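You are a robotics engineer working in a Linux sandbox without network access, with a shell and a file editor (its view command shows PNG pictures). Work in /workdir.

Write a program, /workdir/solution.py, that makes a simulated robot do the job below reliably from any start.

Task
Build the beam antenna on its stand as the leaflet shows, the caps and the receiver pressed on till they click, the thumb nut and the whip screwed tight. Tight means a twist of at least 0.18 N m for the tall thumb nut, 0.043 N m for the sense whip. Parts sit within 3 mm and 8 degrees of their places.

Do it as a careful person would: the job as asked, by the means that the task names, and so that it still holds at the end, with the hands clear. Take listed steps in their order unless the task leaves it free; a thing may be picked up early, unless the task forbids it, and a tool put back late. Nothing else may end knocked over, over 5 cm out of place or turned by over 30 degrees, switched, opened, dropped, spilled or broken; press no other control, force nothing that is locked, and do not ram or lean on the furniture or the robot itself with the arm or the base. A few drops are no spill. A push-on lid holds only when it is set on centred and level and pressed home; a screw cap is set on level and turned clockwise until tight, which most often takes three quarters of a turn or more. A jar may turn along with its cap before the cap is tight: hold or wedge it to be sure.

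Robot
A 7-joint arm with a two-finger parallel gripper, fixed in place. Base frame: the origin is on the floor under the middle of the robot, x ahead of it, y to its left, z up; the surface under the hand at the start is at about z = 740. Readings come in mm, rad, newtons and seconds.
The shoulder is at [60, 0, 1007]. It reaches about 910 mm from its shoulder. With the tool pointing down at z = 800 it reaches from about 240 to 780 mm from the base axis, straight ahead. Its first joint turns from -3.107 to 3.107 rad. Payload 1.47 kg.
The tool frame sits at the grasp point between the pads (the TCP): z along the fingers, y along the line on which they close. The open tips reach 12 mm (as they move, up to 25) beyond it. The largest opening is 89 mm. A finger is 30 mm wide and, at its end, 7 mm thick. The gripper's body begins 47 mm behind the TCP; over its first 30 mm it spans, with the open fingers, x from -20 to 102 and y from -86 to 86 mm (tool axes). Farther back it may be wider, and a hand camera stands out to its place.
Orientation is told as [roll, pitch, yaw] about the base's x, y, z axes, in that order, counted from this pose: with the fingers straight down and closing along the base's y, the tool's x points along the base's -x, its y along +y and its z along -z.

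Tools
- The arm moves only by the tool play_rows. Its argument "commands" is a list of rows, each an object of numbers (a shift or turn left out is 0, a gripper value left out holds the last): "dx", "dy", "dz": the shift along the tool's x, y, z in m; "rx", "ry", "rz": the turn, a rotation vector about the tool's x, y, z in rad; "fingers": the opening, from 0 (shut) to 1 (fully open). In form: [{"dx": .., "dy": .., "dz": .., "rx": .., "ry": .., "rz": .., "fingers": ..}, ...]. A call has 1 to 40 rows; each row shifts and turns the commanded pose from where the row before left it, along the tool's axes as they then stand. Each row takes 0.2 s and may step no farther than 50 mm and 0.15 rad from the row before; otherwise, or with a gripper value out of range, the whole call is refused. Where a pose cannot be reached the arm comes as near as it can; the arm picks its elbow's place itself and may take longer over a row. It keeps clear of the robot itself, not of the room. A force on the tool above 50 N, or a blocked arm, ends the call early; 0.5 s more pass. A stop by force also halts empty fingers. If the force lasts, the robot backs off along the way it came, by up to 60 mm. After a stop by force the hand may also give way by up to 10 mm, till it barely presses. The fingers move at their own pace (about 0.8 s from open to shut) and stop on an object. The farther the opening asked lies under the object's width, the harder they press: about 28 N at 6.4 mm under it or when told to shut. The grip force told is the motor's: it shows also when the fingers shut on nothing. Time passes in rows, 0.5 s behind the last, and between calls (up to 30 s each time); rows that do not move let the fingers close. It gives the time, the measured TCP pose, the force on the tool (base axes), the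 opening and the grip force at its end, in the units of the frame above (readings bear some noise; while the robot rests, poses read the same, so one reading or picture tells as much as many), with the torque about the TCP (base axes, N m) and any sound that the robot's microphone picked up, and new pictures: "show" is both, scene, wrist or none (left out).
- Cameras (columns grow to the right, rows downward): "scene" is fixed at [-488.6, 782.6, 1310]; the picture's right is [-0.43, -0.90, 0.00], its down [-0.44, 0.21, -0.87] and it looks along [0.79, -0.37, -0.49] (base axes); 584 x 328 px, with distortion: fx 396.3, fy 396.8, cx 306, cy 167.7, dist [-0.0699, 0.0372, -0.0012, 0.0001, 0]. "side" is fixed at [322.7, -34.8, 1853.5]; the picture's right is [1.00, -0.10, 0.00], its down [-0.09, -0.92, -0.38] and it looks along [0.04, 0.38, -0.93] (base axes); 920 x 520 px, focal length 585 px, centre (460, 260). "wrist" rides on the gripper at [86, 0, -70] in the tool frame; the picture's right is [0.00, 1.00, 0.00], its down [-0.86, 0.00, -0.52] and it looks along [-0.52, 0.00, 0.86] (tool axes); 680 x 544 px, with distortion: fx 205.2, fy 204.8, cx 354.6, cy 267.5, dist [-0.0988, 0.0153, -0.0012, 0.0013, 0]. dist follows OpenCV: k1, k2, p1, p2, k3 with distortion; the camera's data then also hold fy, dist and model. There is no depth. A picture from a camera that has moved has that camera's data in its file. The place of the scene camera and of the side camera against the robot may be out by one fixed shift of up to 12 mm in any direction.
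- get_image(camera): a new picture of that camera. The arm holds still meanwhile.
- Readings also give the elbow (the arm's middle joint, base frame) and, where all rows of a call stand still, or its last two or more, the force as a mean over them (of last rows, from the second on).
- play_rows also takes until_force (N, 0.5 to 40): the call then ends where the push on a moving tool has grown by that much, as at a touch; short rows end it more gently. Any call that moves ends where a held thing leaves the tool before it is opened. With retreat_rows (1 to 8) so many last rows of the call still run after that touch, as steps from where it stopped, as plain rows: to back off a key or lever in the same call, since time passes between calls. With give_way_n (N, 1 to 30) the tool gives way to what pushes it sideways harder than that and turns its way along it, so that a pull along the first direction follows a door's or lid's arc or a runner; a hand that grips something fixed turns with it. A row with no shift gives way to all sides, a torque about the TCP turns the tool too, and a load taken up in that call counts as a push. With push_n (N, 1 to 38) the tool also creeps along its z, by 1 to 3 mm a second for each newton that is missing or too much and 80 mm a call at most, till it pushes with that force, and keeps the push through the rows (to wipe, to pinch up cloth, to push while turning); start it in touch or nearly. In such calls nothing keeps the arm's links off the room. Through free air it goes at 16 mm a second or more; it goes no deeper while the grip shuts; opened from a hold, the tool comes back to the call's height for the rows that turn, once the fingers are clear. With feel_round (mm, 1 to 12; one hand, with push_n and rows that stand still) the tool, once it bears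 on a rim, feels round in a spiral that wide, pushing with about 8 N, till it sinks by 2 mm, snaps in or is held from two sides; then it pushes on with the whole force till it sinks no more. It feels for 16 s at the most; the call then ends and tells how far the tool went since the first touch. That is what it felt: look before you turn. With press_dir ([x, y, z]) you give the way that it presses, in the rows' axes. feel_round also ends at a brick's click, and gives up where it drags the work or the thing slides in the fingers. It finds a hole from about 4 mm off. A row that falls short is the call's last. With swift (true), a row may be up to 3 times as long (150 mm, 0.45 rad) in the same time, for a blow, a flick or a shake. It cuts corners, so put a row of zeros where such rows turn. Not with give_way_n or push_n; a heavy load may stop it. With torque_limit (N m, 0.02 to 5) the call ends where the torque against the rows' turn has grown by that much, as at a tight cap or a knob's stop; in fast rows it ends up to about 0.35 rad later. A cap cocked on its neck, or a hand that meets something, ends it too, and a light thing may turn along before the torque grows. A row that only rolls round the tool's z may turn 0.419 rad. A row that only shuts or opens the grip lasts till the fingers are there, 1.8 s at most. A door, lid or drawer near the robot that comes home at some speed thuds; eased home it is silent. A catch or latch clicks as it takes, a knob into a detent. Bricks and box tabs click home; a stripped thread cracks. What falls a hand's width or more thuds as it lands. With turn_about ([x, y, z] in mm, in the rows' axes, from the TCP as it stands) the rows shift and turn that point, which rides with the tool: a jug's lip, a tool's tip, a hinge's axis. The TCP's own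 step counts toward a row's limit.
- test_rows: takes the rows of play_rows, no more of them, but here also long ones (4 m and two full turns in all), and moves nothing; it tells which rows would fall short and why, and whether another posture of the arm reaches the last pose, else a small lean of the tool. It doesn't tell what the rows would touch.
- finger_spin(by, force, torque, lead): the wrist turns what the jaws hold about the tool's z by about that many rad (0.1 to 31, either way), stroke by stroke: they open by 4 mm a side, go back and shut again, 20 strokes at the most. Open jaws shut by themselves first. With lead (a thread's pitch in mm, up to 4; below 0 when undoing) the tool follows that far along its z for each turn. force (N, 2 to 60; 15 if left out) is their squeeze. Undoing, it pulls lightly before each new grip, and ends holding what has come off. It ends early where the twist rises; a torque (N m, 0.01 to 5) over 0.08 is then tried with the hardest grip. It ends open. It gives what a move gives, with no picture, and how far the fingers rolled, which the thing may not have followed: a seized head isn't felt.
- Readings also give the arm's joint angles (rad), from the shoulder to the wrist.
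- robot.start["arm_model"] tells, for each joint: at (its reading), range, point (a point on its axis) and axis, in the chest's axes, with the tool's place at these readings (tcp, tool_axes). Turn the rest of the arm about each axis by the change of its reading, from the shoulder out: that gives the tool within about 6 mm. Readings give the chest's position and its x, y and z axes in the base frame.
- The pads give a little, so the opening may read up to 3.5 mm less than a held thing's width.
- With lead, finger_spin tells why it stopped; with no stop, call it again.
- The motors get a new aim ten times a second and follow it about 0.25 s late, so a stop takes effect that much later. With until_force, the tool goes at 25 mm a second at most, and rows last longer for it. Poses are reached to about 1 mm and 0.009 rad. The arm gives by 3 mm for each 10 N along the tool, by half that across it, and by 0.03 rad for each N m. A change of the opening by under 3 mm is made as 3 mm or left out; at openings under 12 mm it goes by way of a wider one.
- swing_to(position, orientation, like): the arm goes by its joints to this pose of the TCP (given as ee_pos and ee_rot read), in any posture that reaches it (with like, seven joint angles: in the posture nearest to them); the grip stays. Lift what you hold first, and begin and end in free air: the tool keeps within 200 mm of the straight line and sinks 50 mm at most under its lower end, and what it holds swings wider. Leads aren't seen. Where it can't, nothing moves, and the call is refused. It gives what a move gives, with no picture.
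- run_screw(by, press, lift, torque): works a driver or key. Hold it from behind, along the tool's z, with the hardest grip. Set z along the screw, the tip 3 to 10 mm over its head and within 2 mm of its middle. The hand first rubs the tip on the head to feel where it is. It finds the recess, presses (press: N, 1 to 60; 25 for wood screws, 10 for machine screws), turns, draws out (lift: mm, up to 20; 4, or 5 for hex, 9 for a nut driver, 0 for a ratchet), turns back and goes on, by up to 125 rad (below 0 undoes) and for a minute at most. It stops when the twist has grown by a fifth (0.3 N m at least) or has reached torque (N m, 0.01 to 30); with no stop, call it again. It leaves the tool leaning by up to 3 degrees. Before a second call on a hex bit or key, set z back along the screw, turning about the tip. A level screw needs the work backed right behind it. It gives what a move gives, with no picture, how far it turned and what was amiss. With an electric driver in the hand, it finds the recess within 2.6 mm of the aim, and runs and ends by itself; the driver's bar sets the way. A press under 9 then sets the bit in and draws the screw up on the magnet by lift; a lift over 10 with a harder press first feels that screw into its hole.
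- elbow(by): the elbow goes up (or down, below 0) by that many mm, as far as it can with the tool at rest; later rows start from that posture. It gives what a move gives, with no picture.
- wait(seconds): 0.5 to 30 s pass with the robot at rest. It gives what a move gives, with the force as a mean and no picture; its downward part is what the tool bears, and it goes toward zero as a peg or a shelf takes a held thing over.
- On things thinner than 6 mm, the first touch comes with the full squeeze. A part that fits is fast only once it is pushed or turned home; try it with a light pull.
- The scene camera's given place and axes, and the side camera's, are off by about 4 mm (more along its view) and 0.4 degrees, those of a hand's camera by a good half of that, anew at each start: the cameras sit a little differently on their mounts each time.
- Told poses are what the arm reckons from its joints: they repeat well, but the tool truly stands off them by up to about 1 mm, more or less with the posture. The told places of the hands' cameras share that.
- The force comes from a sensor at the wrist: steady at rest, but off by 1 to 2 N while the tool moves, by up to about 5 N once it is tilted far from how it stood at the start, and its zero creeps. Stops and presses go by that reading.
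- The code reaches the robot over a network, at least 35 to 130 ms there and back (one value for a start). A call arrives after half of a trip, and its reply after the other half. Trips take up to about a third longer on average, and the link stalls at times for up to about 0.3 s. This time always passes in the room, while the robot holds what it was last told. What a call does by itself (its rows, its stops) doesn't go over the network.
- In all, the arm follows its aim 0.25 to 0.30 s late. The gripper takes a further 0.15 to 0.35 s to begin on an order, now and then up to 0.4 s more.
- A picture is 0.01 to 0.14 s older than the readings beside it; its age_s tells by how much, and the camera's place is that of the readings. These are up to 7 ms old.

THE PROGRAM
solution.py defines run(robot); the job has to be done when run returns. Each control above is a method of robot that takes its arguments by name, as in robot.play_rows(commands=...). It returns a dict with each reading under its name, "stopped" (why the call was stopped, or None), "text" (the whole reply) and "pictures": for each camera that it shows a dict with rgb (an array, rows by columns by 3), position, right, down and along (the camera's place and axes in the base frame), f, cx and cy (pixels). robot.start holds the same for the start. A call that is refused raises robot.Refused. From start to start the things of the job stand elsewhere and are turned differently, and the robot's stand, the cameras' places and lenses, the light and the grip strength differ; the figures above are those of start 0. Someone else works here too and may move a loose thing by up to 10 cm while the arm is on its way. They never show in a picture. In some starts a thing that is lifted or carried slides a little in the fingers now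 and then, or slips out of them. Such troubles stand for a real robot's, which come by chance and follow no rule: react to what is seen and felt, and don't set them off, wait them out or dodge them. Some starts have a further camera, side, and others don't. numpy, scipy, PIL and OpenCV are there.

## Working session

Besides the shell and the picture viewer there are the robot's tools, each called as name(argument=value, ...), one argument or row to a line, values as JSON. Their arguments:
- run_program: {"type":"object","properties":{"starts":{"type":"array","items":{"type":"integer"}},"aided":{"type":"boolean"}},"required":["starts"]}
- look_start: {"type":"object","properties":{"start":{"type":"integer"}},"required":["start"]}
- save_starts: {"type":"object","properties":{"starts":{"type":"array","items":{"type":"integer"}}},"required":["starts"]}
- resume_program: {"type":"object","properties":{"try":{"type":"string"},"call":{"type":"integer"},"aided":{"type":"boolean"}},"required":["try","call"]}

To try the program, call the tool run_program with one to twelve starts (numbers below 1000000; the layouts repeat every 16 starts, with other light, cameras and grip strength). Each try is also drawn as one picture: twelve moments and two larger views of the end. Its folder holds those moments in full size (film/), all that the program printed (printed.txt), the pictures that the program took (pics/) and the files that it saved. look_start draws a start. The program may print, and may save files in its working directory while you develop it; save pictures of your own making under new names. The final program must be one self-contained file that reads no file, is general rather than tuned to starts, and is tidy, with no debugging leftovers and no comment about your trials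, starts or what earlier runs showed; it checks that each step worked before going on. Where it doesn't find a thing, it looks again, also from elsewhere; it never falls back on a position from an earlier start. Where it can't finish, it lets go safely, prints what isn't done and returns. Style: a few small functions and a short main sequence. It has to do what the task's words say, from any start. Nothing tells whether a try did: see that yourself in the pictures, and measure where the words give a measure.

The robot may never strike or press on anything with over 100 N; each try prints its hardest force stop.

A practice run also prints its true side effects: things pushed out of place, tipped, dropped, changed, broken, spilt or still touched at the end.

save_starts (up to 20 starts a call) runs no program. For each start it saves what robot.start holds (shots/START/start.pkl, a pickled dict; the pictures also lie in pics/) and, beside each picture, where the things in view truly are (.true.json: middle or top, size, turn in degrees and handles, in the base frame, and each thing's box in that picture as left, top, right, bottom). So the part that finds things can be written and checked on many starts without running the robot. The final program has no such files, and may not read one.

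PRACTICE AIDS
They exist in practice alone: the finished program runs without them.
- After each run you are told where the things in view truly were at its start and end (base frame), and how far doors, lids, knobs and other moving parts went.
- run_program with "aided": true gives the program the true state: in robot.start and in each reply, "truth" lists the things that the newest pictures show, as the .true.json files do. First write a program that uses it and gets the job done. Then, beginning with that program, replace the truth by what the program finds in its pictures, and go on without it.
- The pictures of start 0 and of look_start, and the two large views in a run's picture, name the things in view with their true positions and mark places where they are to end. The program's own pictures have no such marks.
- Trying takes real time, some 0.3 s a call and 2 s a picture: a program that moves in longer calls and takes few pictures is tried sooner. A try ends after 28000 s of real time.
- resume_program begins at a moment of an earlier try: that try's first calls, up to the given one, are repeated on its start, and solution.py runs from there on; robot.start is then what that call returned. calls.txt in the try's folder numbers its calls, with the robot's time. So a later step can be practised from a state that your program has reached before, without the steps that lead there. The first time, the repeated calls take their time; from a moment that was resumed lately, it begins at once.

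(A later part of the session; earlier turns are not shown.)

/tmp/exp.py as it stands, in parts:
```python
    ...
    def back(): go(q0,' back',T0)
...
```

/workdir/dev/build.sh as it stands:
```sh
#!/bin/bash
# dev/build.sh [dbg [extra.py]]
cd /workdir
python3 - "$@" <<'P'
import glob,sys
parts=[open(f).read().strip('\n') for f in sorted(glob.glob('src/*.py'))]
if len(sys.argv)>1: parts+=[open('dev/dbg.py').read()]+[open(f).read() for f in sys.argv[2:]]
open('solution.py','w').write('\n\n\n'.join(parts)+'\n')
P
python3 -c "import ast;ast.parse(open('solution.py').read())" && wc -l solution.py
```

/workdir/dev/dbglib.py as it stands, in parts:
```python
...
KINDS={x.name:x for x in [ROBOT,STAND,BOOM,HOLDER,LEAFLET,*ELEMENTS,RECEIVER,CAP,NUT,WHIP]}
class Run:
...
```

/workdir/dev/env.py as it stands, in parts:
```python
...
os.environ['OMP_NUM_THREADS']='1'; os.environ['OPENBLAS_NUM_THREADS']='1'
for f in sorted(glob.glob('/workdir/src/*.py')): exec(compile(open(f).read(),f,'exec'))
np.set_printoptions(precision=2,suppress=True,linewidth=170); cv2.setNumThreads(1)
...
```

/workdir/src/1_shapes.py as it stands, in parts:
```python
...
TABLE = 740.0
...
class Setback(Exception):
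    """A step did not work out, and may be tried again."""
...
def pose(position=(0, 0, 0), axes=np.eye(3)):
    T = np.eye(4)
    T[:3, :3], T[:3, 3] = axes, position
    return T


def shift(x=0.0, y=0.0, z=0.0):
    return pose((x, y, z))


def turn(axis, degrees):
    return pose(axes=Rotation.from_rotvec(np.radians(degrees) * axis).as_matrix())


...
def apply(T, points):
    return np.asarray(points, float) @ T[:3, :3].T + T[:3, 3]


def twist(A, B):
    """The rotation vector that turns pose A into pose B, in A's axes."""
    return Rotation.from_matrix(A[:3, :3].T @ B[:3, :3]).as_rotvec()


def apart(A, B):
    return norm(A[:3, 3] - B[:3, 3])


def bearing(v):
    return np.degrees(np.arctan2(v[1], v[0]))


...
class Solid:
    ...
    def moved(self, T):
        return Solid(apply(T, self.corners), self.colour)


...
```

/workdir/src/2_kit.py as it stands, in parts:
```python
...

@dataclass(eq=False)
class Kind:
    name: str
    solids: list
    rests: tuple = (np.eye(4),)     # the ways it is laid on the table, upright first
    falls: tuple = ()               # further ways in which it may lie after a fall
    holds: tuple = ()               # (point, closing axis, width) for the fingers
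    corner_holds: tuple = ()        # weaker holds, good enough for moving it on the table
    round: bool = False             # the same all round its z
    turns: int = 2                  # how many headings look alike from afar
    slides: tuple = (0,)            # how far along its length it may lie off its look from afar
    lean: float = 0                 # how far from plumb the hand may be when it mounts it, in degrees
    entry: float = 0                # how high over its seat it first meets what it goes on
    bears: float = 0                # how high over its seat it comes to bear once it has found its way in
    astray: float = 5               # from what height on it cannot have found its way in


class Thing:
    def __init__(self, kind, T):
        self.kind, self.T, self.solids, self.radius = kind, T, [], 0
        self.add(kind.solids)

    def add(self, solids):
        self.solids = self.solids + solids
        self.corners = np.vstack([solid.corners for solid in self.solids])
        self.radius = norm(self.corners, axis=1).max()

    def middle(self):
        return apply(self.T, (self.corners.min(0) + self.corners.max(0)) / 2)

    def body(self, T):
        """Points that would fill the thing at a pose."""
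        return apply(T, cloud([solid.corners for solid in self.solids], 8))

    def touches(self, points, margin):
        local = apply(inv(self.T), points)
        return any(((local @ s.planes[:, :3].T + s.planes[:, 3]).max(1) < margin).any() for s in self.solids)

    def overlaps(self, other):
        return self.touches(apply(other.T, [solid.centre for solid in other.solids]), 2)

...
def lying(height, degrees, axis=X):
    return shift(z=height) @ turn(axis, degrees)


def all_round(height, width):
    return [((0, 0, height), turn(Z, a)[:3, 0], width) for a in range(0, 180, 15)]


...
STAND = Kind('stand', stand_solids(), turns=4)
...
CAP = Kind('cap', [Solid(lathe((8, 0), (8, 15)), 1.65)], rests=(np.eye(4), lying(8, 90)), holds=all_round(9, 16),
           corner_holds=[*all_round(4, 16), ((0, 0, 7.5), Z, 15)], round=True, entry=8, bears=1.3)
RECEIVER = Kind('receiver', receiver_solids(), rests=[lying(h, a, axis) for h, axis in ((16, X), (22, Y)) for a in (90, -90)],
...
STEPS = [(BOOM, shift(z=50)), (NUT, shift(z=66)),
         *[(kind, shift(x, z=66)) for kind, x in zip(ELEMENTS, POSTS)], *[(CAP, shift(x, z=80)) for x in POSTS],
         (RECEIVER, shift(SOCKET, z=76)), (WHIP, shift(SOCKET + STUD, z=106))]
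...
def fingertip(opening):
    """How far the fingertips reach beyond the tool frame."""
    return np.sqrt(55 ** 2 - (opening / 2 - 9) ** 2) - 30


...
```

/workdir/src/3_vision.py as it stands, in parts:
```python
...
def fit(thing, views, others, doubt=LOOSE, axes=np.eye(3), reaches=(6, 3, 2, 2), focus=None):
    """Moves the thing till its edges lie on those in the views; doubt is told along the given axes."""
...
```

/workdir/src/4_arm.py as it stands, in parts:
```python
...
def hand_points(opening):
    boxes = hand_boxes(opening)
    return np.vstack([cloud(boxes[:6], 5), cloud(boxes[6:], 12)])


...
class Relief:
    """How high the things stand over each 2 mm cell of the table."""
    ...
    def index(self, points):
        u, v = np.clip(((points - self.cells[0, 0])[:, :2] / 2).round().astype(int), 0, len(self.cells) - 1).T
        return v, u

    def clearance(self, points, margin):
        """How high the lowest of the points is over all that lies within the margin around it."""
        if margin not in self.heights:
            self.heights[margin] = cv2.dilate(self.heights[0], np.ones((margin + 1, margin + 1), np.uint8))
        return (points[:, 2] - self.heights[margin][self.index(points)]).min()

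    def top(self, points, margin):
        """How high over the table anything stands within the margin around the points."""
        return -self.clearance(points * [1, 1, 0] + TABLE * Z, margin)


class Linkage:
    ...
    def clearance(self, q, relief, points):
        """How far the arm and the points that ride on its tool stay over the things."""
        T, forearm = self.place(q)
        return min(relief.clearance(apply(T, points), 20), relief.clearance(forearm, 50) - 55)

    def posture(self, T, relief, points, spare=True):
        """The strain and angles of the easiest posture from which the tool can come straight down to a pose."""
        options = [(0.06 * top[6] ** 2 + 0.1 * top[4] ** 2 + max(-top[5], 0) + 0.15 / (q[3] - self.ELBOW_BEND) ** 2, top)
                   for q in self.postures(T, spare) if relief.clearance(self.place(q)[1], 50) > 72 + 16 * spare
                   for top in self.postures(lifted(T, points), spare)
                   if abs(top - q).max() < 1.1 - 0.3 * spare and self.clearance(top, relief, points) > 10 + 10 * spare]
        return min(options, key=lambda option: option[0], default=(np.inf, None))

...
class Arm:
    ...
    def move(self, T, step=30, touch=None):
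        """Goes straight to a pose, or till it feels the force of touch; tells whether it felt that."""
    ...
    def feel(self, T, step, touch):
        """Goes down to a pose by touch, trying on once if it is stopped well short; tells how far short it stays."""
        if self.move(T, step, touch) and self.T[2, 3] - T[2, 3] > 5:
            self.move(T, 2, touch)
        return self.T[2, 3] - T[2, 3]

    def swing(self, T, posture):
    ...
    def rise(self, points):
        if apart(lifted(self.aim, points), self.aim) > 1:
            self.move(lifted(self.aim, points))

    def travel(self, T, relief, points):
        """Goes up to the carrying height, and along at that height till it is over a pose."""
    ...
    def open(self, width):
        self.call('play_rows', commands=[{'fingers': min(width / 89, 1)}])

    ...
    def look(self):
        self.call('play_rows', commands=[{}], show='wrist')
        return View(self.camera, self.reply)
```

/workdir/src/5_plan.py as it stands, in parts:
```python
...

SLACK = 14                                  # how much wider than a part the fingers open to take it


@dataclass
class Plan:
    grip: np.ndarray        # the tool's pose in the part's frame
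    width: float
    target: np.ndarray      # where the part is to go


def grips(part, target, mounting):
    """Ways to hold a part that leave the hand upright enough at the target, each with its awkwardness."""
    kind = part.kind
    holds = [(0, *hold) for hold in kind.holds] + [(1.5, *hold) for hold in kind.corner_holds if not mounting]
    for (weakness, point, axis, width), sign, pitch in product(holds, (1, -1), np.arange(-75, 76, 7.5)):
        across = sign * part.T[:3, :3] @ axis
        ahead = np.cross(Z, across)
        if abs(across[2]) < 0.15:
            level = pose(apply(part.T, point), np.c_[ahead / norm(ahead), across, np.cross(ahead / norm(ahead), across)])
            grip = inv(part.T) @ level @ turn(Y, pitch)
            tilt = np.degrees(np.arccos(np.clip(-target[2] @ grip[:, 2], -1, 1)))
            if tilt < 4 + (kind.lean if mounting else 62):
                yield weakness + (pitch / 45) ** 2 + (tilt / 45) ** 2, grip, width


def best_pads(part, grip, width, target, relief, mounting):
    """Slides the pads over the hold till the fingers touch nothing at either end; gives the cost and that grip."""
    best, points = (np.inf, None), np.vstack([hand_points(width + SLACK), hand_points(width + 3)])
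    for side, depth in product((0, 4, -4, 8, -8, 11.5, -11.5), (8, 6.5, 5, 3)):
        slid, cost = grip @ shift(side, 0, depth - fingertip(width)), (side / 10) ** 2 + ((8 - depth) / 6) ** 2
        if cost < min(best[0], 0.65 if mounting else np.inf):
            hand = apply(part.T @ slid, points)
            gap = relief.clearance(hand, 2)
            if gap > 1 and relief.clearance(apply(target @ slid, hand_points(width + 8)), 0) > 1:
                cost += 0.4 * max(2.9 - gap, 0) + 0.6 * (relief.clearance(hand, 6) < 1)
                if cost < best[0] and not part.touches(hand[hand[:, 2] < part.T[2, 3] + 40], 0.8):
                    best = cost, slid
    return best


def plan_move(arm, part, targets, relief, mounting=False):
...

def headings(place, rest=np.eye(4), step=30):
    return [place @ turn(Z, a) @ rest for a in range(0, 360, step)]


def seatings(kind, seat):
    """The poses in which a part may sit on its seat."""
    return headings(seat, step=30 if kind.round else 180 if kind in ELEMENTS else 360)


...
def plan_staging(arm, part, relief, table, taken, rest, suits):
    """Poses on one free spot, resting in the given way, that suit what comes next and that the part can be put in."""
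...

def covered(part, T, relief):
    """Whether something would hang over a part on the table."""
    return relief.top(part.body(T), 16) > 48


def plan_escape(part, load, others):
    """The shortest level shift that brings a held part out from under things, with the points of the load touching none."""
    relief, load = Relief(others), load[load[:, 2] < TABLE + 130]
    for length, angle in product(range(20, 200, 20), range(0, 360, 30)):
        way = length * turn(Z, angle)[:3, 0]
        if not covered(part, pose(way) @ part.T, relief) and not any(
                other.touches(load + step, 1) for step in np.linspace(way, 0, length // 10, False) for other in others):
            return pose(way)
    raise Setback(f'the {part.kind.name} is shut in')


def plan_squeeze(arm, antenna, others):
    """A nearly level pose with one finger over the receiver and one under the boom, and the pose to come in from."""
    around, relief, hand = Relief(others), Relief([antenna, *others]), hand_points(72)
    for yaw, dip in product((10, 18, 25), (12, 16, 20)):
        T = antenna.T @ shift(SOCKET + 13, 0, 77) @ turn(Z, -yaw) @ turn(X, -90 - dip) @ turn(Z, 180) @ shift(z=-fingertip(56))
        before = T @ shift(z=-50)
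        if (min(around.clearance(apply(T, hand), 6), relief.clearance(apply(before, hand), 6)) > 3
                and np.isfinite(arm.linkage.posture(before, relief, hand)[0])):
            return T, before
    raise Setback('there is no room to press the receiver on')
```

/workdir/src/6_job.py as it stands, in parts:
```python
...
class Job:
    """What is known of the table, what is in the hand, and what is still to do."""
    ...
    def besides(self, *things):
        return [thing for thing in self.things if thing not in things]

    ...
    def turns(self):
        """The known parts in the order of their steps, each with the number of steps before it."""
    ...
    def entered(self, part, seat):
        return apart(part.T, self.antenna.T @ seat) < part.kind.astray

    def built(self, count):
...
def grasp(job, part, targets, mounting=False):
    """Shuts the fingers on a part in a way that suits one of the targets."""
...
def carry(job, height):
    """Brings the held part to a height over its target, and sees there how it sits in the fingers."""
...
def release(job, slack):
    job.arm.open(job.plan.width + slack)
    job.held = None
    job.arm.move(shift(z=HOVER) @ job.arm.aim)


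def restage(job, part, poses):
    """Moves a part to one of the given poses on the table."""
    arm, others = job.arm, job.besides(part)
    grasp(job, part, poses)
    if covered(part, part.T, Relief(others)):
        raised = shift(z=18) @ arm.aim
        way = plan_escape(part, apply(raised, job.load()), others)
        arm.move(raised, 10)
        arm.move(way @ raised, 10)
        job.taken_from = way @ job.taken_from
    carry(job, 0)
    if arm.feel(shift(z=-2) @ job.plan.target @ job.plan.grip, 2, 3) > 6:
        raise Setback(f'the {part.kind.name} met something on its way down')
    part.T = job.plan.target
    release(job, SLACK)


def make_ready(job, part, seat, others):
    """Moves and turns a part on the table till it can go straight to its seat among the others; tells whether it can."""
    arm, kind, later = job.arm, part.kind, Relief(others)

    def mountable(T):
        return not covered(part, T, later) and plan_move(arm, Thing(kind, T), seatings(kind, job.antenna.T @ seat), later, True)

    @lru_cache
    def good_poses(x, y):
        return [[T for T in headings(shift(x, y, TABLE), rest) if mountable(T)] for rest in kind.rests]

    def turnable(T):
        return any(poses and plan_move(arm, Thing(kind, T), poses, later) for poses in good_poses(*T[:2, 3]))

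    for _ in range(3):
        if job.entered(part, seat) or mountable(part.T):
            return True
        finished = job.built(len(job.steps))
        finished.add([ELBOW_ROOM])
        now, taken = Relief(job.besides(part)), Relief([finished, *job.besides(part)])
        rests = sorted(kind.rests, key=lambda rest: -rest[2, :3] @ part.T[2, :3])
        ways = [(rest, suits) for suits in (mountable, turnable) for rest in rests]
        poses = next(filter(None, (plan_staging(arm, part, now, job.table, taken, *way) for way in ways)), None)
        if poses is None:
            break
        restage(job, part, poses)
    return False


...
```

```bash
cd /workdir; cat > dev/sub.py <<'E'
import glob as _g
def sub(*a):
    old,new=a[-2:]; hits=[f for f in _g.glob('/workdir/src/*.py') for _ in range(open(f).read().count(old))]
    if len(hits)!=1: print('!! SUB FAILED',len(hits),repr(old[:90])); return
    s=open(hits[0]).read(); open(hits[0],'w').write(s.replace(old,new))
def swap(start,end,new):
    "replace the text from start up to (not including) end"
    hits=[f for f in _g.glob('/workdir/src/*.py') for _ in range(open(f).read().count(start))]
    if len(hits)!=1: print('!! SWAP FAILED',len(hits),start); return
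    s=open(hits[0]).read(); a=s.index(start); b=s.index(end,a+1) if end else len(s); open(hits[0],'w').write(s[:a]+new+s[b:])
E
python3 - <<'E'
exec(open('/workdir/dev/sub.py').read())
sub("""        local = apply(inv(self.T), points)
        return any(((local @""","""        local = apply(inv(self.T), points)
        local = local[((local > self.corners.min(0) - margin) & (local < self.corners.max(0) + margin)).all(1)]
        return any(((local @""")
swap('@dataclass\nclass Plan','def headings','''@dataclass
class Plan:
    grip: np.ndarray        # the tool's pose in the part's frame
    width: float
    target: np.ndarray      # where the part is to go
    gap: float = 0          # how high over the target the fingers have to let go of it


def grips(part, target, mounting):
    """Ways to hold a part that leave the hand upright enough at the target, each with its awkwardness."""
    kind = part.kind
    holds = [(0, *hold) for hold in kind.holds] + [(1.5, *hold) for hold in kind.corner_holds if not mounting]
    for (weakness, point, axis, width), sign, pitch in product(holds, (1, -1), np.arange(-75, 76, 7.5)):
        across = sign * part.T[:3, :3] @ axis
        ahead = np.cross(Z, across)
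        if abs(across[2]) < (0.25 if weakness else 0.15):
            level = pose(apply(part.T, point), np.c_[ahead / norm(ahead), across, np.cross(ahead / norm(ahead), across)])
            grip = inv(part.T) @ level @ turn(Y, pitch)
            tilt = np.degrees(np.arccos(np.clip(-target[2] @ grip[:, 2], -1, 1)))
            if tilt < 4 + (kind.lean if mounting else max(62, abs(pitch))):
                yield weakness + (pitch / 45) ** 2 + (tilt / 45) ** 2, grip, width


def best_pads(part, plan, relief, mounting):
    """Slides the pads over the hold till the fingers touch nothing at either end; gives the cost and that plan."""
    best, width = (np.inf, None), plan.width
    points = np.vstack([hand_points(width + SLACK), hand_points(width + 3)])
    for side, depth in product((0, 4, -4, 8, -8, 11.5, -11.5), (8, 6.5, 5, 3)):
        grip, cost = plan.grip @ shift(side, 0, depth - fingertip(width)), (side / 10) ** 2 + ((8 - depth) / 6) ** 2
        if cost < min(best[0], 0.65 if mounting else np.inf):
            hand = apply(part.T @ grip, points)
            room = relief.clearance(hand, 2)
            gap = max(1 - relief.clearance(apply(plan.target @ grip, hand_points(width + 8)), 0), 0)
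            if room > 1 and gap <= (0 if mounting else 14):
                cost += 0.4 * max(2.9 - room, 0) + 0.6 * (relief.clearance(hand, 6) < 1) + 2 * (gap > 0) + gap / 6
                if cost < best[0] and not part.touches(hand, 0.8):
                    best = cost, Plan(grip, width, plan.target, gap)
    return best


def in_reach(arm, part, plan, relief):
    load = np.vstack([hand_points(plan.width + SLACK), part.body(inv(plan.grip))])
    return all(arm.linkage.posture(T @ plan.grip, relief, load, spare=0.4)[1] is not None for T in (part.T, plan.target))


def plan_move(arm, part, targets, relief, mounting=False):
    """The best way to take a part and bring it to one of the targets, which differ only in their heading."""
    def strain(T, width):
        return arm.linkage.posture(T @ shift(z=5 - fingertip(width)), relief, hand_points(width + SLACK))[0]

    options = [(cost + 0.2 * norm(twist(arm.T, part.T @ grip)), grip, width)
               for cost, grip, width in grips(part, targets[0], mounting)]
    least, best = np.inf, None
    for cost, grip, width in sorted(options, key=lambda option: option[0]):
        if cost + 0.1 < least and (cost := cost + strain(part.T @ grip, width)) < least:
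            strains = [strain(target @ grip, width) for target in targets]
            for i in np.argsort(strains)[:3]:
                if cost + strains[i] < least:
                    extra, plan = best_pads(part, Plan(grip, width, targets[i]), relief, mounting)
                    if cost + strains[i] + extra < least and in_reach(arm, part, plan, relief):
                        least, best = cost + strains[i] + extra, plan
    return best


''')
swap('def covered','def plan_squeeze','''def covered(part, T, relief):
    """Whether something would hang over a part."""
    body = part.body(T)
    return relief.top(body, 12) > body[:, 2].min() - TABLE + 48


def plan_drawing_out(arm, part, others):
    """A hold that the hand can slide into from the side, and the place in the open to which it slides back."""
    relief, bare = Relief(others), Relief([])
    for _, grip, width in sorted(grips(part, part.T, False), key=lambda option: option[0]):
        plan = best_pads(part, Plan(grip, width, part.T), bare, False)[1]
        for sign in (1, -1) if plan else ():
            hand = apply(part.T @ plan.grip, hand_points(width + SLACK))
            load = np.vstack([hand, part.body(shift(z=3) @ part.T)])
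            for way in np.outer(sign * np.arange(0, 240, 10), np.cross(Z, (part.T @ grip)[:3, 1])):
                if part.touches(hand + way, 0.8) or any(other.touches(load + way, 2) for other in others):
                    break
                plan.target = pose(way) @ part.T
                if norm(way) > 20 and relief.clearance(load + way, 30) > 0 and in_reach(arm, part, plan, relief):
                    return plan
    return None


''')
sub("""        return apart(part.T, self.antenna.T @ seat) < part.kind.astray
""","""        return any(apart(part.T, T) < part.kind.astray and norm(twist(part.T, T)) < 0.35
                   for T in seatings(part.kind, self.antenna.T @ seat))
""")
swap('def restage','def make_ready','''def restage(job, part, poses):
    """Moves a part to one of the given poses on the table."""
    grasp(job, part, poses)
    plan = job.plan
    carry(job, plan.gap)
    if job.arm.feel(shift(z=plan.gap - 2) @ plan.target @ plan.grip, 2, 3) > 6:
        raise Setback(f'the {part.kind.name} met something on its way down')
    part.T = plan.target
    release(job, SLACK)


def draw_out(job, part, plan):
    """Slides the hand in from the side to a part that cannot be taken from above, and draws it into the open."""
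    arm, way = job.arm, plan.target @ inv(part.T)
    arm.rise(job.load())
    arm.open(plan.width + SLACK)
    job.travel(plan.target @ plan.grip)
    arm.feel(shift(z=2) @ plan.target @ plan.grip, 10, 4)
    fit(part, [arm.look()], job.things, (3, 3, 0.3, 0.003, 0.003, 0.1))
    outside = way @ part.T @ plan.grip
    arm.move(outside)
    try:
        if arm.feel(part.T @ plan.grip, 5, 3) < 4:
            arm.open(0)
    finally:
        arm.move(shift(z=2) @ arm.aim)
        arm.move(shift(z=2) @ outside, 10)
    if not arm.holds(plan.width):
        raise Setback(f'the {part.kind.name} did not come out')
    job.plan, part.T = plan, way @ part.T
    release(job, SLACK)


''')
sub("""    for _ in range(3):
        if job.entered(part, seat) or mountable(part.T):""","""    for _ in range(5):
        if job.entered(part, seat) or mountable(part.T):""")
sub("""        ways = [(rest, suits) for suits in (mountable, turnable) for rest in rests]
        poses = next(filter(None, (plan_staging(arm, part, now, job.table, taken, *way) for way in ways)), None)
        if poses is None:
            break
        restage(job, part, poses)
    return False
""","""        ways = [(rest, suits) for suits in (mountable, turnable) for rest in rests if not covered(part, part.T, now)]
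        if poses := next(filter(None, (plan_staging(arm, part, now, job.table, taken, *way) for way in ways)), None):
            restage(job, part, poses)
        elif plan := plan_drawing_out(arm, part, job.besides(part)):
            draw_out(job, part, plan)
        else:
            break
    return False
""")
sub('''        """Goes down to a pose by touch, trying on once if it is stopped well short; tells how far short it stays."""
        if self.move(T, step, touch) and self.T[2, 3] - T[2, 3] > 5:
            self.move(T, 2, touch)
        return self.T[2, 3] - T[2, 3]
''','''        """Goes to a pose by touch, trying on once if it is stopped well short; tells how far short it stays."""
        if self.move(T, step, touch) and apart(self.aim, T) > 5:
            self.move(T, 2, touch)
        return apart(self.aim, T)
''')
E
dev/build.sh dbg dev/e20.py
```

```text
1437 solution.py
```

run_program(
  starts=[1,9],
  aided=true,
)

```text
start 1: the program ran to its end; ended at 91 s after 24 calls; force stops 0; side effects: none; picture: runs/037_start1/film.png
truly, at the start (base frame, mm): antenna boom middle [343.0, 107.0, 759.0], turned -91.0 degrees; blue antenna element middle [508.0, -281.0, 747.0], turned -180.0 degrees; red antenna element middle [277.0, -250.0, 747.0], turned 170.0 degrees; orange antenna element middle [388.0, -24.0, 747.0], turned -1.0 degrees; yellow antenna element middle [593.0, -312.0, 747.0], turned -140.0 degrees; green antenna element middle [549.0, -103.0, 747.0], turned -63.0 degrees; purple antenna element middle [390.0, -250.0, 747.0], turned -18.0 degrees; tall thumb nut middle [423.0, 131.0, 751.0], turned -83.0 degrees; push cap middle [516.0, 228.0, 747.0], turned 87.0 degrees; push cap middle [285.0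, 91.0, 747.0], turned -78.0 degrees; push cap middle [390.0, 280.0, 747.0], turned -149.0 degrees; push cap middle [525.0, 296.0, 747.0], turned 83.0 degrees; push cap middle [448.0, 282.0, 747.0], turned -142.0 degrees; push cap middle [726.0, 323.0, 747.0], turned -9.0 degrees; signal receiver middle [483.0, 519.0, 756.0], turned 52.0 degrees; sense whip middle [303.0, 363.0, 747.0], turned 159.0 degrees
truly, at the end (base frame, mm): antenna boom middle [343.0, 107.0, 759.0], turned -91.0 degrees; blue antenna element middle [508.0, -281.0, 747.0], turned -180.0 degrees; red antenna element middle [277.0, -250.0, 747.0], turned 170.0 degrees; orange antenna element middle [388.0, -24.0, 747.0], turned -1.0 degrees; yellow antenna element middle [593.0, -312.0, 747.0], turned -140.0 degrees; green antenna element middle [549.0, -103.0, 747.0], turned -63.0 degrees; purple antenna element middle [390.0, -250.0, 747.0], turned -18.0 degrees; tall thumb nut middle [423.0, 131.0, 751.0], turned -83.0 degrees; push cap middle [516.0, 228.0, 747.0], turned 87.0 degrees; push cap middle [285.0, 91.0, 747.0], turned -78.0 degrees; push cap middle [390.0, 280.0, 747.0], turned -149.0 degrees; push cap middle [525.0, 296.0, 747.0], turned 83.0 degrees; push cap middle [448.0, 282.0, 747.0], turned -142.0 degrees; push cap middle [726.0, 323.0, 747.0], turned -9.0 degrees; signal receiver middle [483.0, 519.0, 756.0], turned 52.0 degrees; sense whip middle [303.0, 363.0, 747.0], turned 159.0 degrees
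n.py", line 1431, in run
    stage(caps[0],lying(8,90)); peek(caps[0])
    ~~~~~^^^^^^^^^^^^^^^^^^^^^
  File "solution.py", line 1424, in stage
    restage(job,p,plan_staging(arm,p,now,job.table,taken,rest,lambda T:True))
    ~~~~~~~^^^^^^^^^^^^^^^^^^^^^^^^^^^^^^^^^^^^^^^^^^^^^^^^^^^^^^^^^^^^^^^^^^
  File "solution.py", line 1369, in g
    r=f(job,*a,**k)
  File "solution.py", line 1120, in restage
    grasp(job, part, poses)
    ~~~~~^^^^^^^^^^^^^^^^^^
  File "solution.py", line 1369, in g
    r=f(job,*a,**k)
  File "solution.py", line 1072, in grasp
    raise Setback(f'there is no way to take the {part.kind.name}')
<run_path>.Setback: [call 24 grasp step 0] there is no way to take the cap

start 9: the program ran to its end; ended at 145 s after 61 calls; force stops 0; side effects: none; picture: runs/037_start9/film.png
truly, at the start (base frame, mm): antenna boom middle [303.0, 205.0, 759.0], turned 145.0 degrees; blue antenna element middle [716.0, 45.0, 747.0], turned 53.0 degrees; red antenna element middle [549.0, -65.0, 747.0], turned 45.0 degrees; orange antenna element middle [831.0, 171.0, 747.0], turned -174.0 degrees; yellow antenna element middle [683.0, 3.0, 747.0], turned 47.0 degrees; green antenna element middle [649.0, 253.0, 747.0], turned -10.0 degrees; purple antenna element middle [626.0, -56.0, 747.0], turned 45.0 degrees; tall thumb nut middle [143.0, 487.0, 751.0], turned 163.0 degrees; push cap middle [60.0, 542.0, 747.0], turned 130.0 degrees; push cap middle [114.0, 415.0, 747.0], turned 114.0 degrees; push cap middle [45.0, 621.0, 747.0], turned 29.0 degrees; push cap middle [398.0, 410.0, 747.0], turned 31.0 degrees; push cap middle [326.0, 353.0, 747.0], turned 153.0 degrees; push cap middle [357.0, 594.0, 747.0], turned 37.0 degrees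; signal receiver middle [45.0, 476.0, 756.0], turned 173.0 degrees; sense whip middle [213.0, 420.0, 747.0], turned 89.0 degrees
truly, at the end (base frame, mm): antenna boom middle [303.0, 205.0, 759.0], turned 145.0 degrees; blue antenna element middle [716.0, 45.0, 747.0], turned 53.0 degrees; red antenna element middle [549.0, -65.0, 747.0], turned 45.0 degrees; orange antenna element middle [831.0, 171.0, 747.0], turned -174.0 degrees; yellow antenna element middle [683.0, 3.0, 747.0], turned 47.0 degrees; green antenna element middle [649.0, 253.0, 747.0], turned -10.0 degrees; purple antenna element middle [626.0, -56.0, 747.0], turned 45.0 degrees; tall thumb nut middle [143.0, 487.0, 751.0], turned 163.0 degrees; push cap middle [60.0, 542.0, 747.0], turned 130.0 degrees; push cap middle [114.0, 415.0, 747.0], turned 114.0 degrees; push cap middle [45.0, 621.0, 747.0], turned 29.0 degrees; push cap middle [398.0, 410.0, 747.0], turned 31.0 degrees; push cap middle [320.0, 346.0, 748.0], turned -130.0 degrees; push cap middle [357.0, 594.0, 747.0], turned 37.0 degrees; signal receiver middle [45.0, 476.0, 756.0], turned 173.0 degrees; sense whip middle [213.0, 420.0, 747.0], turned 89.0 degrees
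 1424, in stage
    restage(job,p,plan_staging(arm,p,now,job.table,taken,rest,lambda T:True))
    ~~~~~~~^^^^^^^^^^^^^^^^^^^^^^^^^^^^^^^^^^^^^^^^^^^^^^^^^^^^^^^^^^^^^^^^^^
  File "solution.py", line 1369, in g
    r=f(job,*a,**k)
  File "solution.py", line 1120, in restage
    grasp(job, part, poses)
    ~~~~~^^^^^^^^^^^^^^^^^^
  File "solution.py", line 1369, in g
    r=f(job,*a,**k)
  File "solution.py", line 1070, in grasp
    plan = plan_move(arm, part, targets, relief, mounting)
  File "solution.py", line 848, in plan_move
    for cost, grip, width in grips(part, targets[0], mounting)]
                                         ~~~~~~~^^^
TypeError: 'NoneType' object is not subscriptable
```

```bash
cd /workdir; python3 - <<'E'
exec(open('/workdir/dev/sub.py').read())
sub("corner_holds=[*all_round(4, 16), ((0, 0, 7.5), Z, 15)]","corner_holds=[*all_round(3, 16), *all_round(12, 16), ((0, 0, 7.5), Z, 15)]")
swap('def grips','def best_pads','''def grips(part, targets, mounting):
    """Ways to hold a part that leave the hand upright enough at the targets: awkwardness, grip, width and targets."""
    kind = part.kind
    holds = [(0, *hold) for hold in kind.holds] + [(1.5, *hold) for hold in kind.corner_holds if not mounting]
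    for (weakness, point, axis, width), sign in product(holds, (1, -1)):
        across = sign * part.T[:3, :3] @ axis
        if abs(across[2]) < (0.25 if weakness else 0.12):
            ahead = np.cross(Z, across) / norm(across[:2])
            level = inv(part.T) @ pose(apply(part.T, point), np.c_[ahead, across, np.cross(ahead, across)])
            spun = [T @ turn(Z, -bearing(axis) * kind.round) for T in targets]
            for pitch in np.arange(-75, 76, 7.5):
                grip = level @ turn(Y, pitch)
                tilt = np.degrees(np.arccos(np.clip(-spun[0][2] @ grip[:, 2], -1, 1)))
                if tilt < 4 + (kind.lean if mounting else max(62, abs(pitch))):
                    yield weakness + (pitch / 45) ** 2 + (tilt / 45) ** 2, grip, width, spun


''')
swap("    options = [(cost + 0.2 * norm(twist(arm.T","def headings",'''    options = [(cost + 0.2 * norm(twist(arm.T, part.T @ grip)), grip, *rest)
               for cost, grip, *rest in grips(part, targets, mounting)]
    least, best = np.inf, None
    for cost, grip, width, ends in sorted(options, key=lambda option: option[0]):
        if cost + 0.1 < least and (cost := cost + strain(part.T @ grip, width)) < least:
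            strains = [strain(end @ grip, width) for end in ends]
            for i in np.argsort(strains)[:3]:
                if cost + strains[i] < least:
                    extra, plan = best_pads(part, Plan(grip, width, ends[i]), relief, mounting)
                    if cost + strains[i] + extra < least and in_reach(arm, part, plan, relief):
                        least, best = cost + strains[i] + extra, plan
    return best


''')
sub("    for _, grip, width in sorted(grips(part, part.T, False), key=lambda option: option[0]):","    for _, grip, width, _ in sorted(grips(part, [part.T], False), key=lambda option: option[0]):")
E
cat > dev/t_drop.py <<'E'
# dev/t_drop.py KINDWORD near|open N seed : random drop poses, planner only
exec(open('/workdir/dev/dbglib.py').read())
class Fake:
    class Refused(Exception): pass
    def __init__(s,start): s.start=start
word,where,N,seed=sys.argv[1],sys.argv[2],int(sys.argv[3]),int(sys.argv[4]); rng=np.random.default_rng(seed)
def tl(T): return np.degrees(np.arccos(min(1,-T[2,2])))
def restage(job,part,poses):
    plan=plan_move(job.arm,part,poses,Relief(job.besides(part))); out.append(f'R{tl(part.T@plan.grip):.0f}/{tl(plan.target@plan.grip):.0f}w{plan.width:.0f}g{plan.gap:.0f}'); part.T=plan.target
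def draw_out(job,part,plan): out.append(f'D{tl(part.T@plan.grip):.0f}w{plan.width:.0f}l{apart(part.T,plan.target):.0f}'); part.T=plan.target
runs=[Run(os.path.basename(d)) for d in sorted(glob.glob('/workdir/runs/03[34]_start*'))]; ok=0
for n in range(N):
    while True:
        R=runs[rng.integers(len(runs))]; ms=[st for name,c,st in R.d['marks'] if name=='mount_next' and word in STEPS[16-st['left']][0].name]
        if ms: break
    st=ms[rng.integers(len(ms))]; job=Job(Fake(dict(R.d['start'],ee_pos=[450,0,950],ee_rot=[0,0,np.pi])))
    job.things=[Thing(KINDS[k],T.copy()) for k,T in st['things']]; job.steps=list(STEPS[16-st['left']:]); job.table=st['surface']
    a=job.antenna=[t for t in job.things if t.kind is STAND][0]; a.add([s.moved(seat) for k,seat in STEPS[:16-st['left']] for s in k.solids])
    kind,seat=job.steps[0]; part=next(p for p in job.turns() if p.kind is kind); T0=part.T; rests=[*kind.rests,*kind.falls]+([lying(15,180)] if kind is CAP else [])
    while True:
        k=rng.integers(len(rests)) if len(sys.argv)<6 else int(sys.argv[5])
        xy=apply(a.T,(rng.uniform(-260,230),rng.uniform(-120,120),0))[:2] if where=='near' else T0[:2,3]+rng.uniform(0,0.5)*(a.T-T0)[:2,3]+rng.normal(0,35,2)
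        part.T=shift(*xy,TABLE)@turn(Z,rng.uniform(0,360))@rests[k]
        if not any(o.touches(part.body(part.T),0) for o in job.besides(part)): break
    out=[]; t0=time.time(); loc=apply(inv(a.T),part.T[:3,3])[:2].round(); r=norm(part.T[:2,3]); hd=bearing((inv(a.T)@part.T)[:,2 if k and kind.round else 0])
    res=make_ready(job,part,seat,job.besides(part)); ok+=res
    print('ok  ' if res else 'FAIL',R.dir[-7:],16-st['left'],'rest',k,loc,f'r{r:.0f} h{hd:.0f}',*out,f'{time.time()-t0:.0f}s',flush=True)
print(word,where,ok,'of',N)
E
(timeout 500 python3 dev/t_drop.py cap open 12 1 > /tmp/a.txt 2>&1 & timeout 500 python3 dev/t_drop.py nut open 12 1 > /tmp/b.txt 2>&1; wait); cat /tmp/a.txt /tmp/b.txt
```

```text
ok   start14 11 rest 2 [-416. -203.] r553 h-144 R30/60w16g8 R30/60w16g14 214s
ok   _start9 9 rest 2 [-51. -95.] r482 h120 D15w16l120 R60/30w16g9 R60/30w16g8 232s
ok   start15 12 rest 0 [-260. -149.] r407 h139 0s
FAIL start14 1 rest 1 [191.   8.] r552 h112 3s
ok   _start8 1 rest 1 [-49. -92.] r471 h10 R30/48w14g13 60s
ok   _start7 1 rest 2 [ 60. -63.] r515 h-120 R60/42w14g11 R37/40w25g0 50s
ok   start15 1 rest 2 [-356. -157.] r447 h-139 R68/35w14g5 R38/40w25g0 129s
Traceback (most recent call last):
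  File "/workdir/dev/t_drop.py", line 17, in <module>
    job.things=[Thing(KINDS[k],T.copy()) for k,T in st['things']]; job.steps=list(STEPS[16-st['left']:]); job.table=st['surface']
                                                                                                                    ~~^^^^^^^^^^^
KeyError: 'surface'
```

```bash
cd /workdir; sed -i "s/job.table=st\['surface'\]/job.table=st.get('surface',None) if 'surface' in st else np.load(f\"\/workdir\/data\/table{R.dir.split('start')[-1]}.npy\")/" dev/t_drop.py; timeout 550 python3 -m cProfile -o /tmp/prof dev/t_drop.py cap open 1 1; python3 -c "
import pstats; pstats.Stats('/tmp/prof').sort_stats('cumtime').print_stats(28)" | cut -c1-150 | tail -32
```

```text
ok   start14 11 rest 2 [-416. -203.] r553 h-144 R30/60w16g8 R30/60w16g14 179s
cap open 1 of 1

   ncalls  tottime  percall  cumtime  percall filename:lineno(function)
    396/1    0.006    0.000  179.615  179.615 {built-in method builtins.exec}
        1    0.002    0.002  179.615  179.615 dev/t_drop.py:1(<module>)
        1    0.000    0.000  178.872  178.872 /workdir/src/6_job.py:219(make_ready)
      478    0.312    0.001  177.595    0.372 /workdir/src/5_plan.py:53(plan_move)
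      102    0.000    0.000  171.646    1.683 {built-in method builtins.next}
        7    0.000    0.000  171.644   24.521 /workdir/src/6_job.py:241(<genexpr>)
        5    0.007    0.001  171.644   34.329 /workdir/src/5_plan.py:95(plan_staging)
    51132    0.711    0.000   89.144    0.002 /workdir/src/4_arm.py:93(posture)
    50834    0.214    0.000   89.053    0.002 /workdir/src/5_plan.py:55(strain)
     9923    2.297    0.000   83.470    0.008 /workdir/src/5_plan.py:31(best_pads)
   665739   14.059    0.000   60.957    0.000 /workdir/src/4_arm.py:34(clearance)
    89107    2.329    0.000   58.805    0.001 /workdir/src/4_arm.py:80(postures)
   178214    9.257    0.000   54.461    0.000 /workdir/src/4_arm.py:65(solve)
   665802   32.158    0.000   44.781    0.000 /workdir/src/4_arm.py:30(index)
  1272764   26.924    0.000   27.206    0.000 /workdir/src/1_shapes.py:50(apply)
    94539    4.321    0.000   20.619    0.000 /workdir/src/4_arm.py:57(place)
       12    0.000    0.000   13.170    1.097 /workdir/src/6_job.py:230(turnable)
    31602    0.111    0.000   11.822    0.000 /workdir/src/4_arm.py:88(clearance)
2547/2418    0.006    0.000    9.717    0.004 {built-in method builtins.any}
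       27    0.000    0.000    9.677    0.358 /workdir/src/6_job.py:231(<genexpr>)
  2490761    3.128    0.000    8.264    0.000 /workdir/src/1_shapes.py:32(pose)
   796515    5.627    0.000    8.245    0.000 /workdir/src/1_shapes.py:42(turn)
```

```bash
cd /workdir; python3 - <<'E'
exec(open('/workdir/dev/sub.py').read())
swap('SLACK = 14','def headings','''SLACK = 14                                  # how much wider than a part the fingers open to take it
PADS = np.array(list(product((0, 4, -4, 8, -8, 11.5, -11.5), (0,), (8, 6.5, 5, 3))))    # the fingertips from a hold


@dataclass
class Plan:
    grip: np.ndarray        # the tool's pose in the part's frame
    width: float
    target: np.ndarray      # where the part is to go
    gap: float = 0          # how high over the target the fingers have to let go of it


def pad_places(start, end, width, mounting):
    """Shifts of the pads over a hold that keep the hand off the table at both ends: cost, shift and gap, best first."""
    shifts = PADS - fingertip(width) * Z
    room, spare = ((hand_points(width + 3) @ T[2, :3]).min() + T[2, 3] - TABLE + shifts @ T[2, :3] for T in (start, end))
    cost, gap = (PADS[:, 0] / 10) ** 2 + ((8 - PADS[:, 2]) / 6) ** 2, np.maximum(1 - spare, 0)
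    fitting = (room > 1) & (cost < 0.65 if mounting else gap < 14)
    cost += 0.4 * np.maximum(2.9 - room, 0) + 2 * (gap > 0) + gap / 6
    return [(cost[i], shifts[i], gap[i]) for i in np.argsort(cost, kind='stable') if fitting[i]]


def grips(arm, part, targets, mounting):
    """Ways to hold a part that suit the targets, handiest first: awkwardness, grip, width, pad places and targets."""
    kind, found = part.kind, []
    holds = [(0, *hold) for hold in kind.holds] + [(1.5, *hold) for hold in kind.corner_holds if not mounting]
    for (weakness, point, axis, width), sign in product(holds, (1, -1)):
        across = sign * part.T[:3, :3] @ axis
        if abs(across[2]) < (0.25 if weakness else 0.12):
            ahead = np.cross(Z, across) / norm(across[:2])
            level = inv(part.T) @ pose(apply(part.T, point), np.c_[ahead, across, np.cross(ahead, across)])
            ends = np.array(targets) @ turn(Z, -bearing(axis) * kind.round)
            for pitch in np.arange(-75, 76, 7.5):
                grip = level @ turn(Y, pitch)
                tilt = np.degrees(np.arccos(np.clip(-ends[0, 2] @ grip[:, 2], -1, 1)))
                if tilt < 4 + (kind.lean if mounting else max(62, abs(pitch))):
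                    cost = weakness + (pitch / 45) ** 2 + (tilt / 45) ** 2 + 0.2 * norm(twist(arm.T, part.T @ grip))
                    found.append((cost, grip, width, pad_places(part.T @ grip, ends[0] @ grip, width, mounting), ends))
    return sorted([way for way in found if way[3]], key=lambda way: way[0] + way[3][0][0])


def best_pads(part, grip, width, places, target, relief):
    """The best of the pad places at which the hand touches nothing at either end: its cost and plan."""
    best, points = (np.inf, None), np.vstack([hand_points(width + SLACK), hand_points(width + 3)])
    for cost, slide, gap in places:
        if cost < best[0]:
            plan = Plan(grip @ pose(slide), width, target, gap)
            hand, there = apply(part.T @ plan.grip, points), shift(z=gap) @ target @ plan.grip
            if (relief.clearance(hand, 2) > 1 and relief.clearance(apply(there, hand_points(width + 8)), 0) > 0.5
                    and not part.touches(hand, 0.8)):
                best = min(best, (cost + 0.6 * (relief.clearance(hand, 6) < 1), plan), key=lambda entry: entry[0])
    return best


def in_reach(arm, part, plan, relief):
    load = np.vstack([hand_points(plan.width + SLACK), part.body(inv(plan.grip))])
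    return all(arm.linkage.posture(T @ plan.grip, relief, load, spare=0.4)[1] is not None for T in (part.T, plan.target))


def plan_move(arm, part, targets, relief, mounting=False):
    """The best way to take a part and bring it to one of the targets, which differ only in their heading."""
    known, least, best = {}, np.inf, None

    def strain(T, width):
        key = tuple(np.round(T[:3] * [20, 20, 20, 0.1]).flat)
        if key not in known:
            known[key] = arm.linkage.posture(T @ shift(z=5 - fingertip(width)), relief, hand_points(width + SLACK))[0]
        return known[key]

    for cost, grip, width, places, ends in grips(arm, part, targets, mounting):
        if cost + places[0][0] + 0.1 < least and (cost := cost + strain(part.T @ grip, width)) + places[0][0] < least:
            strains = [strain(end @ grip, width) for end in ends]
            for i in np.argsort(strains)[:3]:
                if cost + strains[i] + places[0][0] < least:
                    extra, plan = best_pads(part, grip, width, places, ends[i], relief)
                    if cost + strains[i] + extra < least and in_reach(arm, part, plan, relief):
                        least, best = cost + strains[i] + extra, plan
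    return best


''')
sub("""    for _, grip, width, _ in sorted(grips(part, [part.T], False), key=lambda option: option[0]):
        plan = best_pads(part, Plan(grip, width, part.T), bare, False)[1]
""","""    for _, grip, width, places, _ in grips(arm, part, [part.T], False):
        plan = best_pads(part, grip, width, places, part.T, bare)[1]
""")
E
(timeout 400 python3 dev/t_drop.py cap open 12 1 > /tmp/a.txt 2>&1 & timeout 400 python3 dev/t_drop.py nut open 12 1 > /tmp/b.txt 2>&1; wait); cat /tmp/a.txt /tmp/b.txt
```

```text
ok   start14 11 rest 2 [-416. -203.] r553 h-144 R30/60w16g8 R30/60w16g14 8s
ok   _start9 9 rest 2 [-51. -95.] r482 h120 D8w16l120 R60/30w16g9 R60/30w16g8 13s
ok   start15 12 rest 0 [-260. -149.] r407 h139 0s
ok   start12 9 rest 2 [-274.  -80.] r494 h72 R30/60w16g8 R60/30w16g8 8s
ok   _start0 8 rest 2 [-142. -102.] r537 h119 D30w16l70 R60/30w16g9 R37/52w16g12 14s
FAIL _start5 9 rest 0 [-195.  -16.] r560 h10 5s
ok   _start9 10 rest 1 [ -11. -138.] r447 h49 R8/8w16g0 R60/30w16g8 10s
ok   _start1 10 rest 2 [-182.  -51.] r520 h97 D45w16l130 R60/30w16g9 R60/30w16g8 24s
ok   start15 12 rest 0 [-265. -161.] r397 h160 0s
ok   _start5 10 rest 0 [-190.   87.] r652 h-100 0s
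ok   _start4 9 rest 2 [  70. -174.] r351 h164 R60/30w16g9 R52/37w16g11 7s
FAIL _start1 10 rest 0 [-108.  -23.] r520 h144 5s
cap open 10 of 12
FAIL start14 1 rest 1 [191.   8.] r552 h112 1s
ok   _start8 1 rest 1 [-49. -92.] r471 h10 R30/48w14g13 18s
ok   _start7 1 rest 2 [ 60. -63.] r515 h-120 R60/42w14g11 R37/40w25g0 8s
ok   start15 1 rest 2 [-356. -157.] r447 h-139 R68/35w14g5 R38/40w25g0 8s
ok   _start3 1 rest 0 [-207. -169.] r429 h-54 0s
ok   start10 1 rest 0 [192. -72.] r500 h132 0s
ok   start15 1 rest 1 [-304.  -28.] r536 h15 R23/56w25g14 4s
ok   _start4 1 rest 2 [-293. -159.] r498 h78 R68/34w14g5 R38/40w25g0 10s
ok   start14 1 rest 0 [245. -40.] r526 h-86 0s
ok   start15 1 rest 2 [-455. -130.] r530 h-139 R45/57w14g8 R37/40w25g0 7s
ok   _start6 1 rest 2 [-257. -111.] r548 h-55 R68/34w14g5 R15/63w25g0 10s
ok   _start3 1 rest 2 [-245. -133.] r477 h-20 R68/35w14g5 R38/40w25g0 9s
nut open 11 of 12
```

```bash
cd /workdir; python3 - <<'E'
exec(open('/workdir/dev/sub.py').read())
sub("def pad_places(start, end, width, mounting):","def pad_places(start, end, width, mounting, squat):")
sub("    fitting = (room > 1) & (cost < 0.65 if mounting else gap < 14)\n","    fitting = (room > 1) & (cost < 0.65 if mounting else gap <= 14 * squat)\n")
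sub("    kind, found = part.kind, []\n","    kind, found, squat = part.kind, [], apply(targets[0], part.corners)[:, 2].max() < TABLE + 27\n")
sub("""                    found.append((cost, grip, width, pad_places(part.T @ grip, ends[0] @ grip, width, mounting), ends))
""","""                    places = pad_places(part.T @ grip, ends[0] @ grip, width, mounting, squat)
                    found += [(cost, grip, width, places, ends)] if places else []
""")
sub("    return sorted([way for way in found if way[3]], key","    return sorted(found, key")
E
(timeout 560 python3 dev/t_drop.py cap near 30 2 > /tmp/a.txt 2>&1 & (timeout 250 python3 dev/t_drop.py nut near 16 2; timeout 150 python3 dev/t_drop.py elem near 16 2;  timeout 150 python3 dev/t_drop.py boom open 6 2) > /tmp/b.txt 2>&1; wait); cat /tmp/a.txt /tmp/b.txt
```

```text
FAIL _start0 8 rest 0 [139. -98.] r545 h-99 9s
ok   _start5 13 rest 0 [-233.  -54.] r543 h-33 R0/0w16g0 12s
ok   start10 11 rest 0 [ 50. 112.] r701 h-25 0s
FAIL start12 9 rest 0 [-90.   3.] r527 h51 4s
FAIL _start3 13 rest 2 [-104.  102.] r674 h-136 7s
ok   start15 12 rest 2 [-209.  -72.] r465 h-74 R60/30w16g9 R53/38w16g11 14s
FAIL _start2 11 rest 2 [156.  35.] r574 h-175 7s
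ok   start15 11 rest 2 [162. -15.] r575 h-95 D68w16l110 R60/30w16g9 R52/38w16g11 19s
FAIL start15 10 rest 1 [146.  -0.] r581 h-110 2s
ok   _start4 10 rest 2 [-154.  -96.] r468 h156 D15w16l40 R60/30w16g9 R60/30w16g8 14s
FAIL start14 11 rest 2 [-36.  95.] r623 h-144 8s
ok   start12 11 rest 1 [-176.  -77.] r462 h-142 R60/30w16g8 7s
ok   _start3 8 rest 1 [199.  60.] r687 h161 D60w16l60 R0/0w16g0 R53/38w16g11 8s
ok   _start4 9 rest 1 [213. -66.] r490 h-112 R0/0w15g0 R53/37w16g11 9s
ok   _start9 11 rest 0 [-115.  103.] r676 h-33 R0/0w16g0 7s
ok   _start1 8 rest 0 [-115. -118.] r433 h28 R0/0w16g0 6s
ok   start14 8 rest 2 [221. -13.] r543 h63 D0w16l30 R60/30w16g9 R52/37w16g11 9s
ok   _start1 9 rest 1 [-187.  -70.] r505 h158 R37/38w15g0 R60/30w16g8 31s
ok   _start1 12 rest 1 [-231.  -70.] r526 h-158 R60/30w16g8 2s
ok   _start9 13 rest 2 [-229.  -76.] r511 h101 D0w16l70 R38/53w16g10 R60/30w16g8 19s
ok   _start2 12 rest 2 [165.  71.] r611 h-171 D15w16l50 R30/60w16g8 R30/60w16g14 13s
ok   _start6 13 rest 2 [218.  25.] r626 h131 D0w16l40 R60/30w16g9 R53/38w16g11 21s
FAIL _start1 10 rest 1 [-118.  -95.] r455 h1 2s
ok   start15 8 rest 2 [ 69. -71.] r486 h133 D45w16l60 R53/38w16g7 R60/30w16g8 25s
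ok   _start3 10 rest 1 [-202.  112.] r697 h-66 R7/7w15g0 R53/37w16g11 11s
FAIL _start4 9 rest 1 [-84.  47.] r583 h31 1s
ok   _start4 12 rest 0 [-142.  -83.] r475 h-130 D8w16l60 2s
FAIL start12 10 rest 0 [88. 57.] r598 h81 6s
FAIL _start9 12 rest 0 [-133.  -19.] r555 h151 5s
FAIL _start4 8 rest 2 [-185.    4.] r572 h11 5s
cap near 19 of 30
ok   _start7 1 rest 0 [139. -98.] r498 h-99 0s
ok   start10 1 rest 2 [-168. -107.] r591 h-162 R45/57w14g8 R30/48w25g0 10s
ok   _start5 1 rest 0 [ 16. -84.] r440 h-113 0s
ok   _start4 1 rest 0 [-10.  94.] r619 h10 0s
ok   start12 1 rest 2 [193.  -7.] r572 h60 D37w14l80 R45/57w14g8 R30/48w25g0 13s
ok   start10 1 rest 2 [-209.  -71.] r644 h-162 R68/35w14g5 R15/63w25g0 10s
FAIL _start2 1 rest 0 [177.  27.] r598 h29 5s
FAIL start14 1 rest 0 [-94.   5.] r545 h168 4s
ok   _start5 1 rest 0 [-241.   48.] r641 h-104 0s
ok   _start2 1 rest 0 [149. -28.] r537 h81 D30w25l40 2s
ok   _start8 1 rest 2 [115. -22.] r502 h-121 D23w14l50 R45/57w14g8 R30/48w25g0 9s
ok   start15 1 rest 2 [-171.   25.] r554 h-139 D15w14l40 R45/57w14g8 R38/40w25g0 14s
ok   _start3 1 rest 0 [148. -96.] r522 h-153 0s
FAIL _start1 1 rest 1 [108.  18.] r544 h-137 1s
ok   _start3 1 rest 1 [213. -66.] r578 h-157 R45/33w25g0 4s
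ok   _start9 1 rest 1 [-239.  -49.] r541 h-71 R37/40w25g0 2s
nut near 13 of 16
FAIL _start0 2 rest 1 [-168. -107.] r541 h84 2s
ok   _start5 3 rest 1 [ 16. -84.] r440 h159 R52/38w26g0 1s
ok   _start5 6 rest 0 [-68. -75.] r462 h-145 D0w6l120 1s
FAIL start15 5 rest 0 [-161.   92.] r619 h-25 2s
FAIL _start2 4 rest 1 [162. -15.] r529 h100 1s
FAIL start15 4 rest 1 [146.  -0.] r581 h171 1s
FAIL _start4 4 rest 1 [-154.  -96.] r468 h132 2s
ok   start14 5 rest 0 [217.  22.] r576 h5 D0w26l30 R0/0w22g0 2s
ok   start12 6 rest 0 [-164.  -79.] r457 h156 D7w6l120 1s
ok   _start6 5 rest 0 [-250.   80.] r713 h80 0s
ok   _start2 3 rest 0 [-232.  116.] r661 h-109 D0w22l110 0s
ok   _start0 3 rest 0 [-257.  -84.] r593 h121 0s
ok   _start6 4 rest 0 [ 211. -106.] r500 h120 0s
ok   _start9 5 rest 1 [-229.  -76.] r512 h133 R53/37w26g0 1s
FAIL _start6 2 rest 1 [183.  88.] r678 h-89 2s
FAIL _start0 2 rest 1 [144.  11.] r652 h84 1s
elem near 9 of 16
ok   _start7 0 rest 0 [ 122. -218.] r378 h-99 0s
FAIL _start7 0 rest 2 [ 103. -263.] r330 h-92 1s
FAIL _start7 0 rest 1 [  68. -194.] r386 h-17 D0w10l30 D0w10l30 D8w10l30 D8w10l30 D15w10l30 5s
ok   start14 0 rest 0 [  63. -130.] r395 h-156 R0/0w10g0 1s
FAIL _start0 0 rest 2 [ -79. -108.] r520 h112 1s
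FAIL _start0 0 rest 1 [ -42. -177.] r447 h-73 1s
boom open 2 of 6
```

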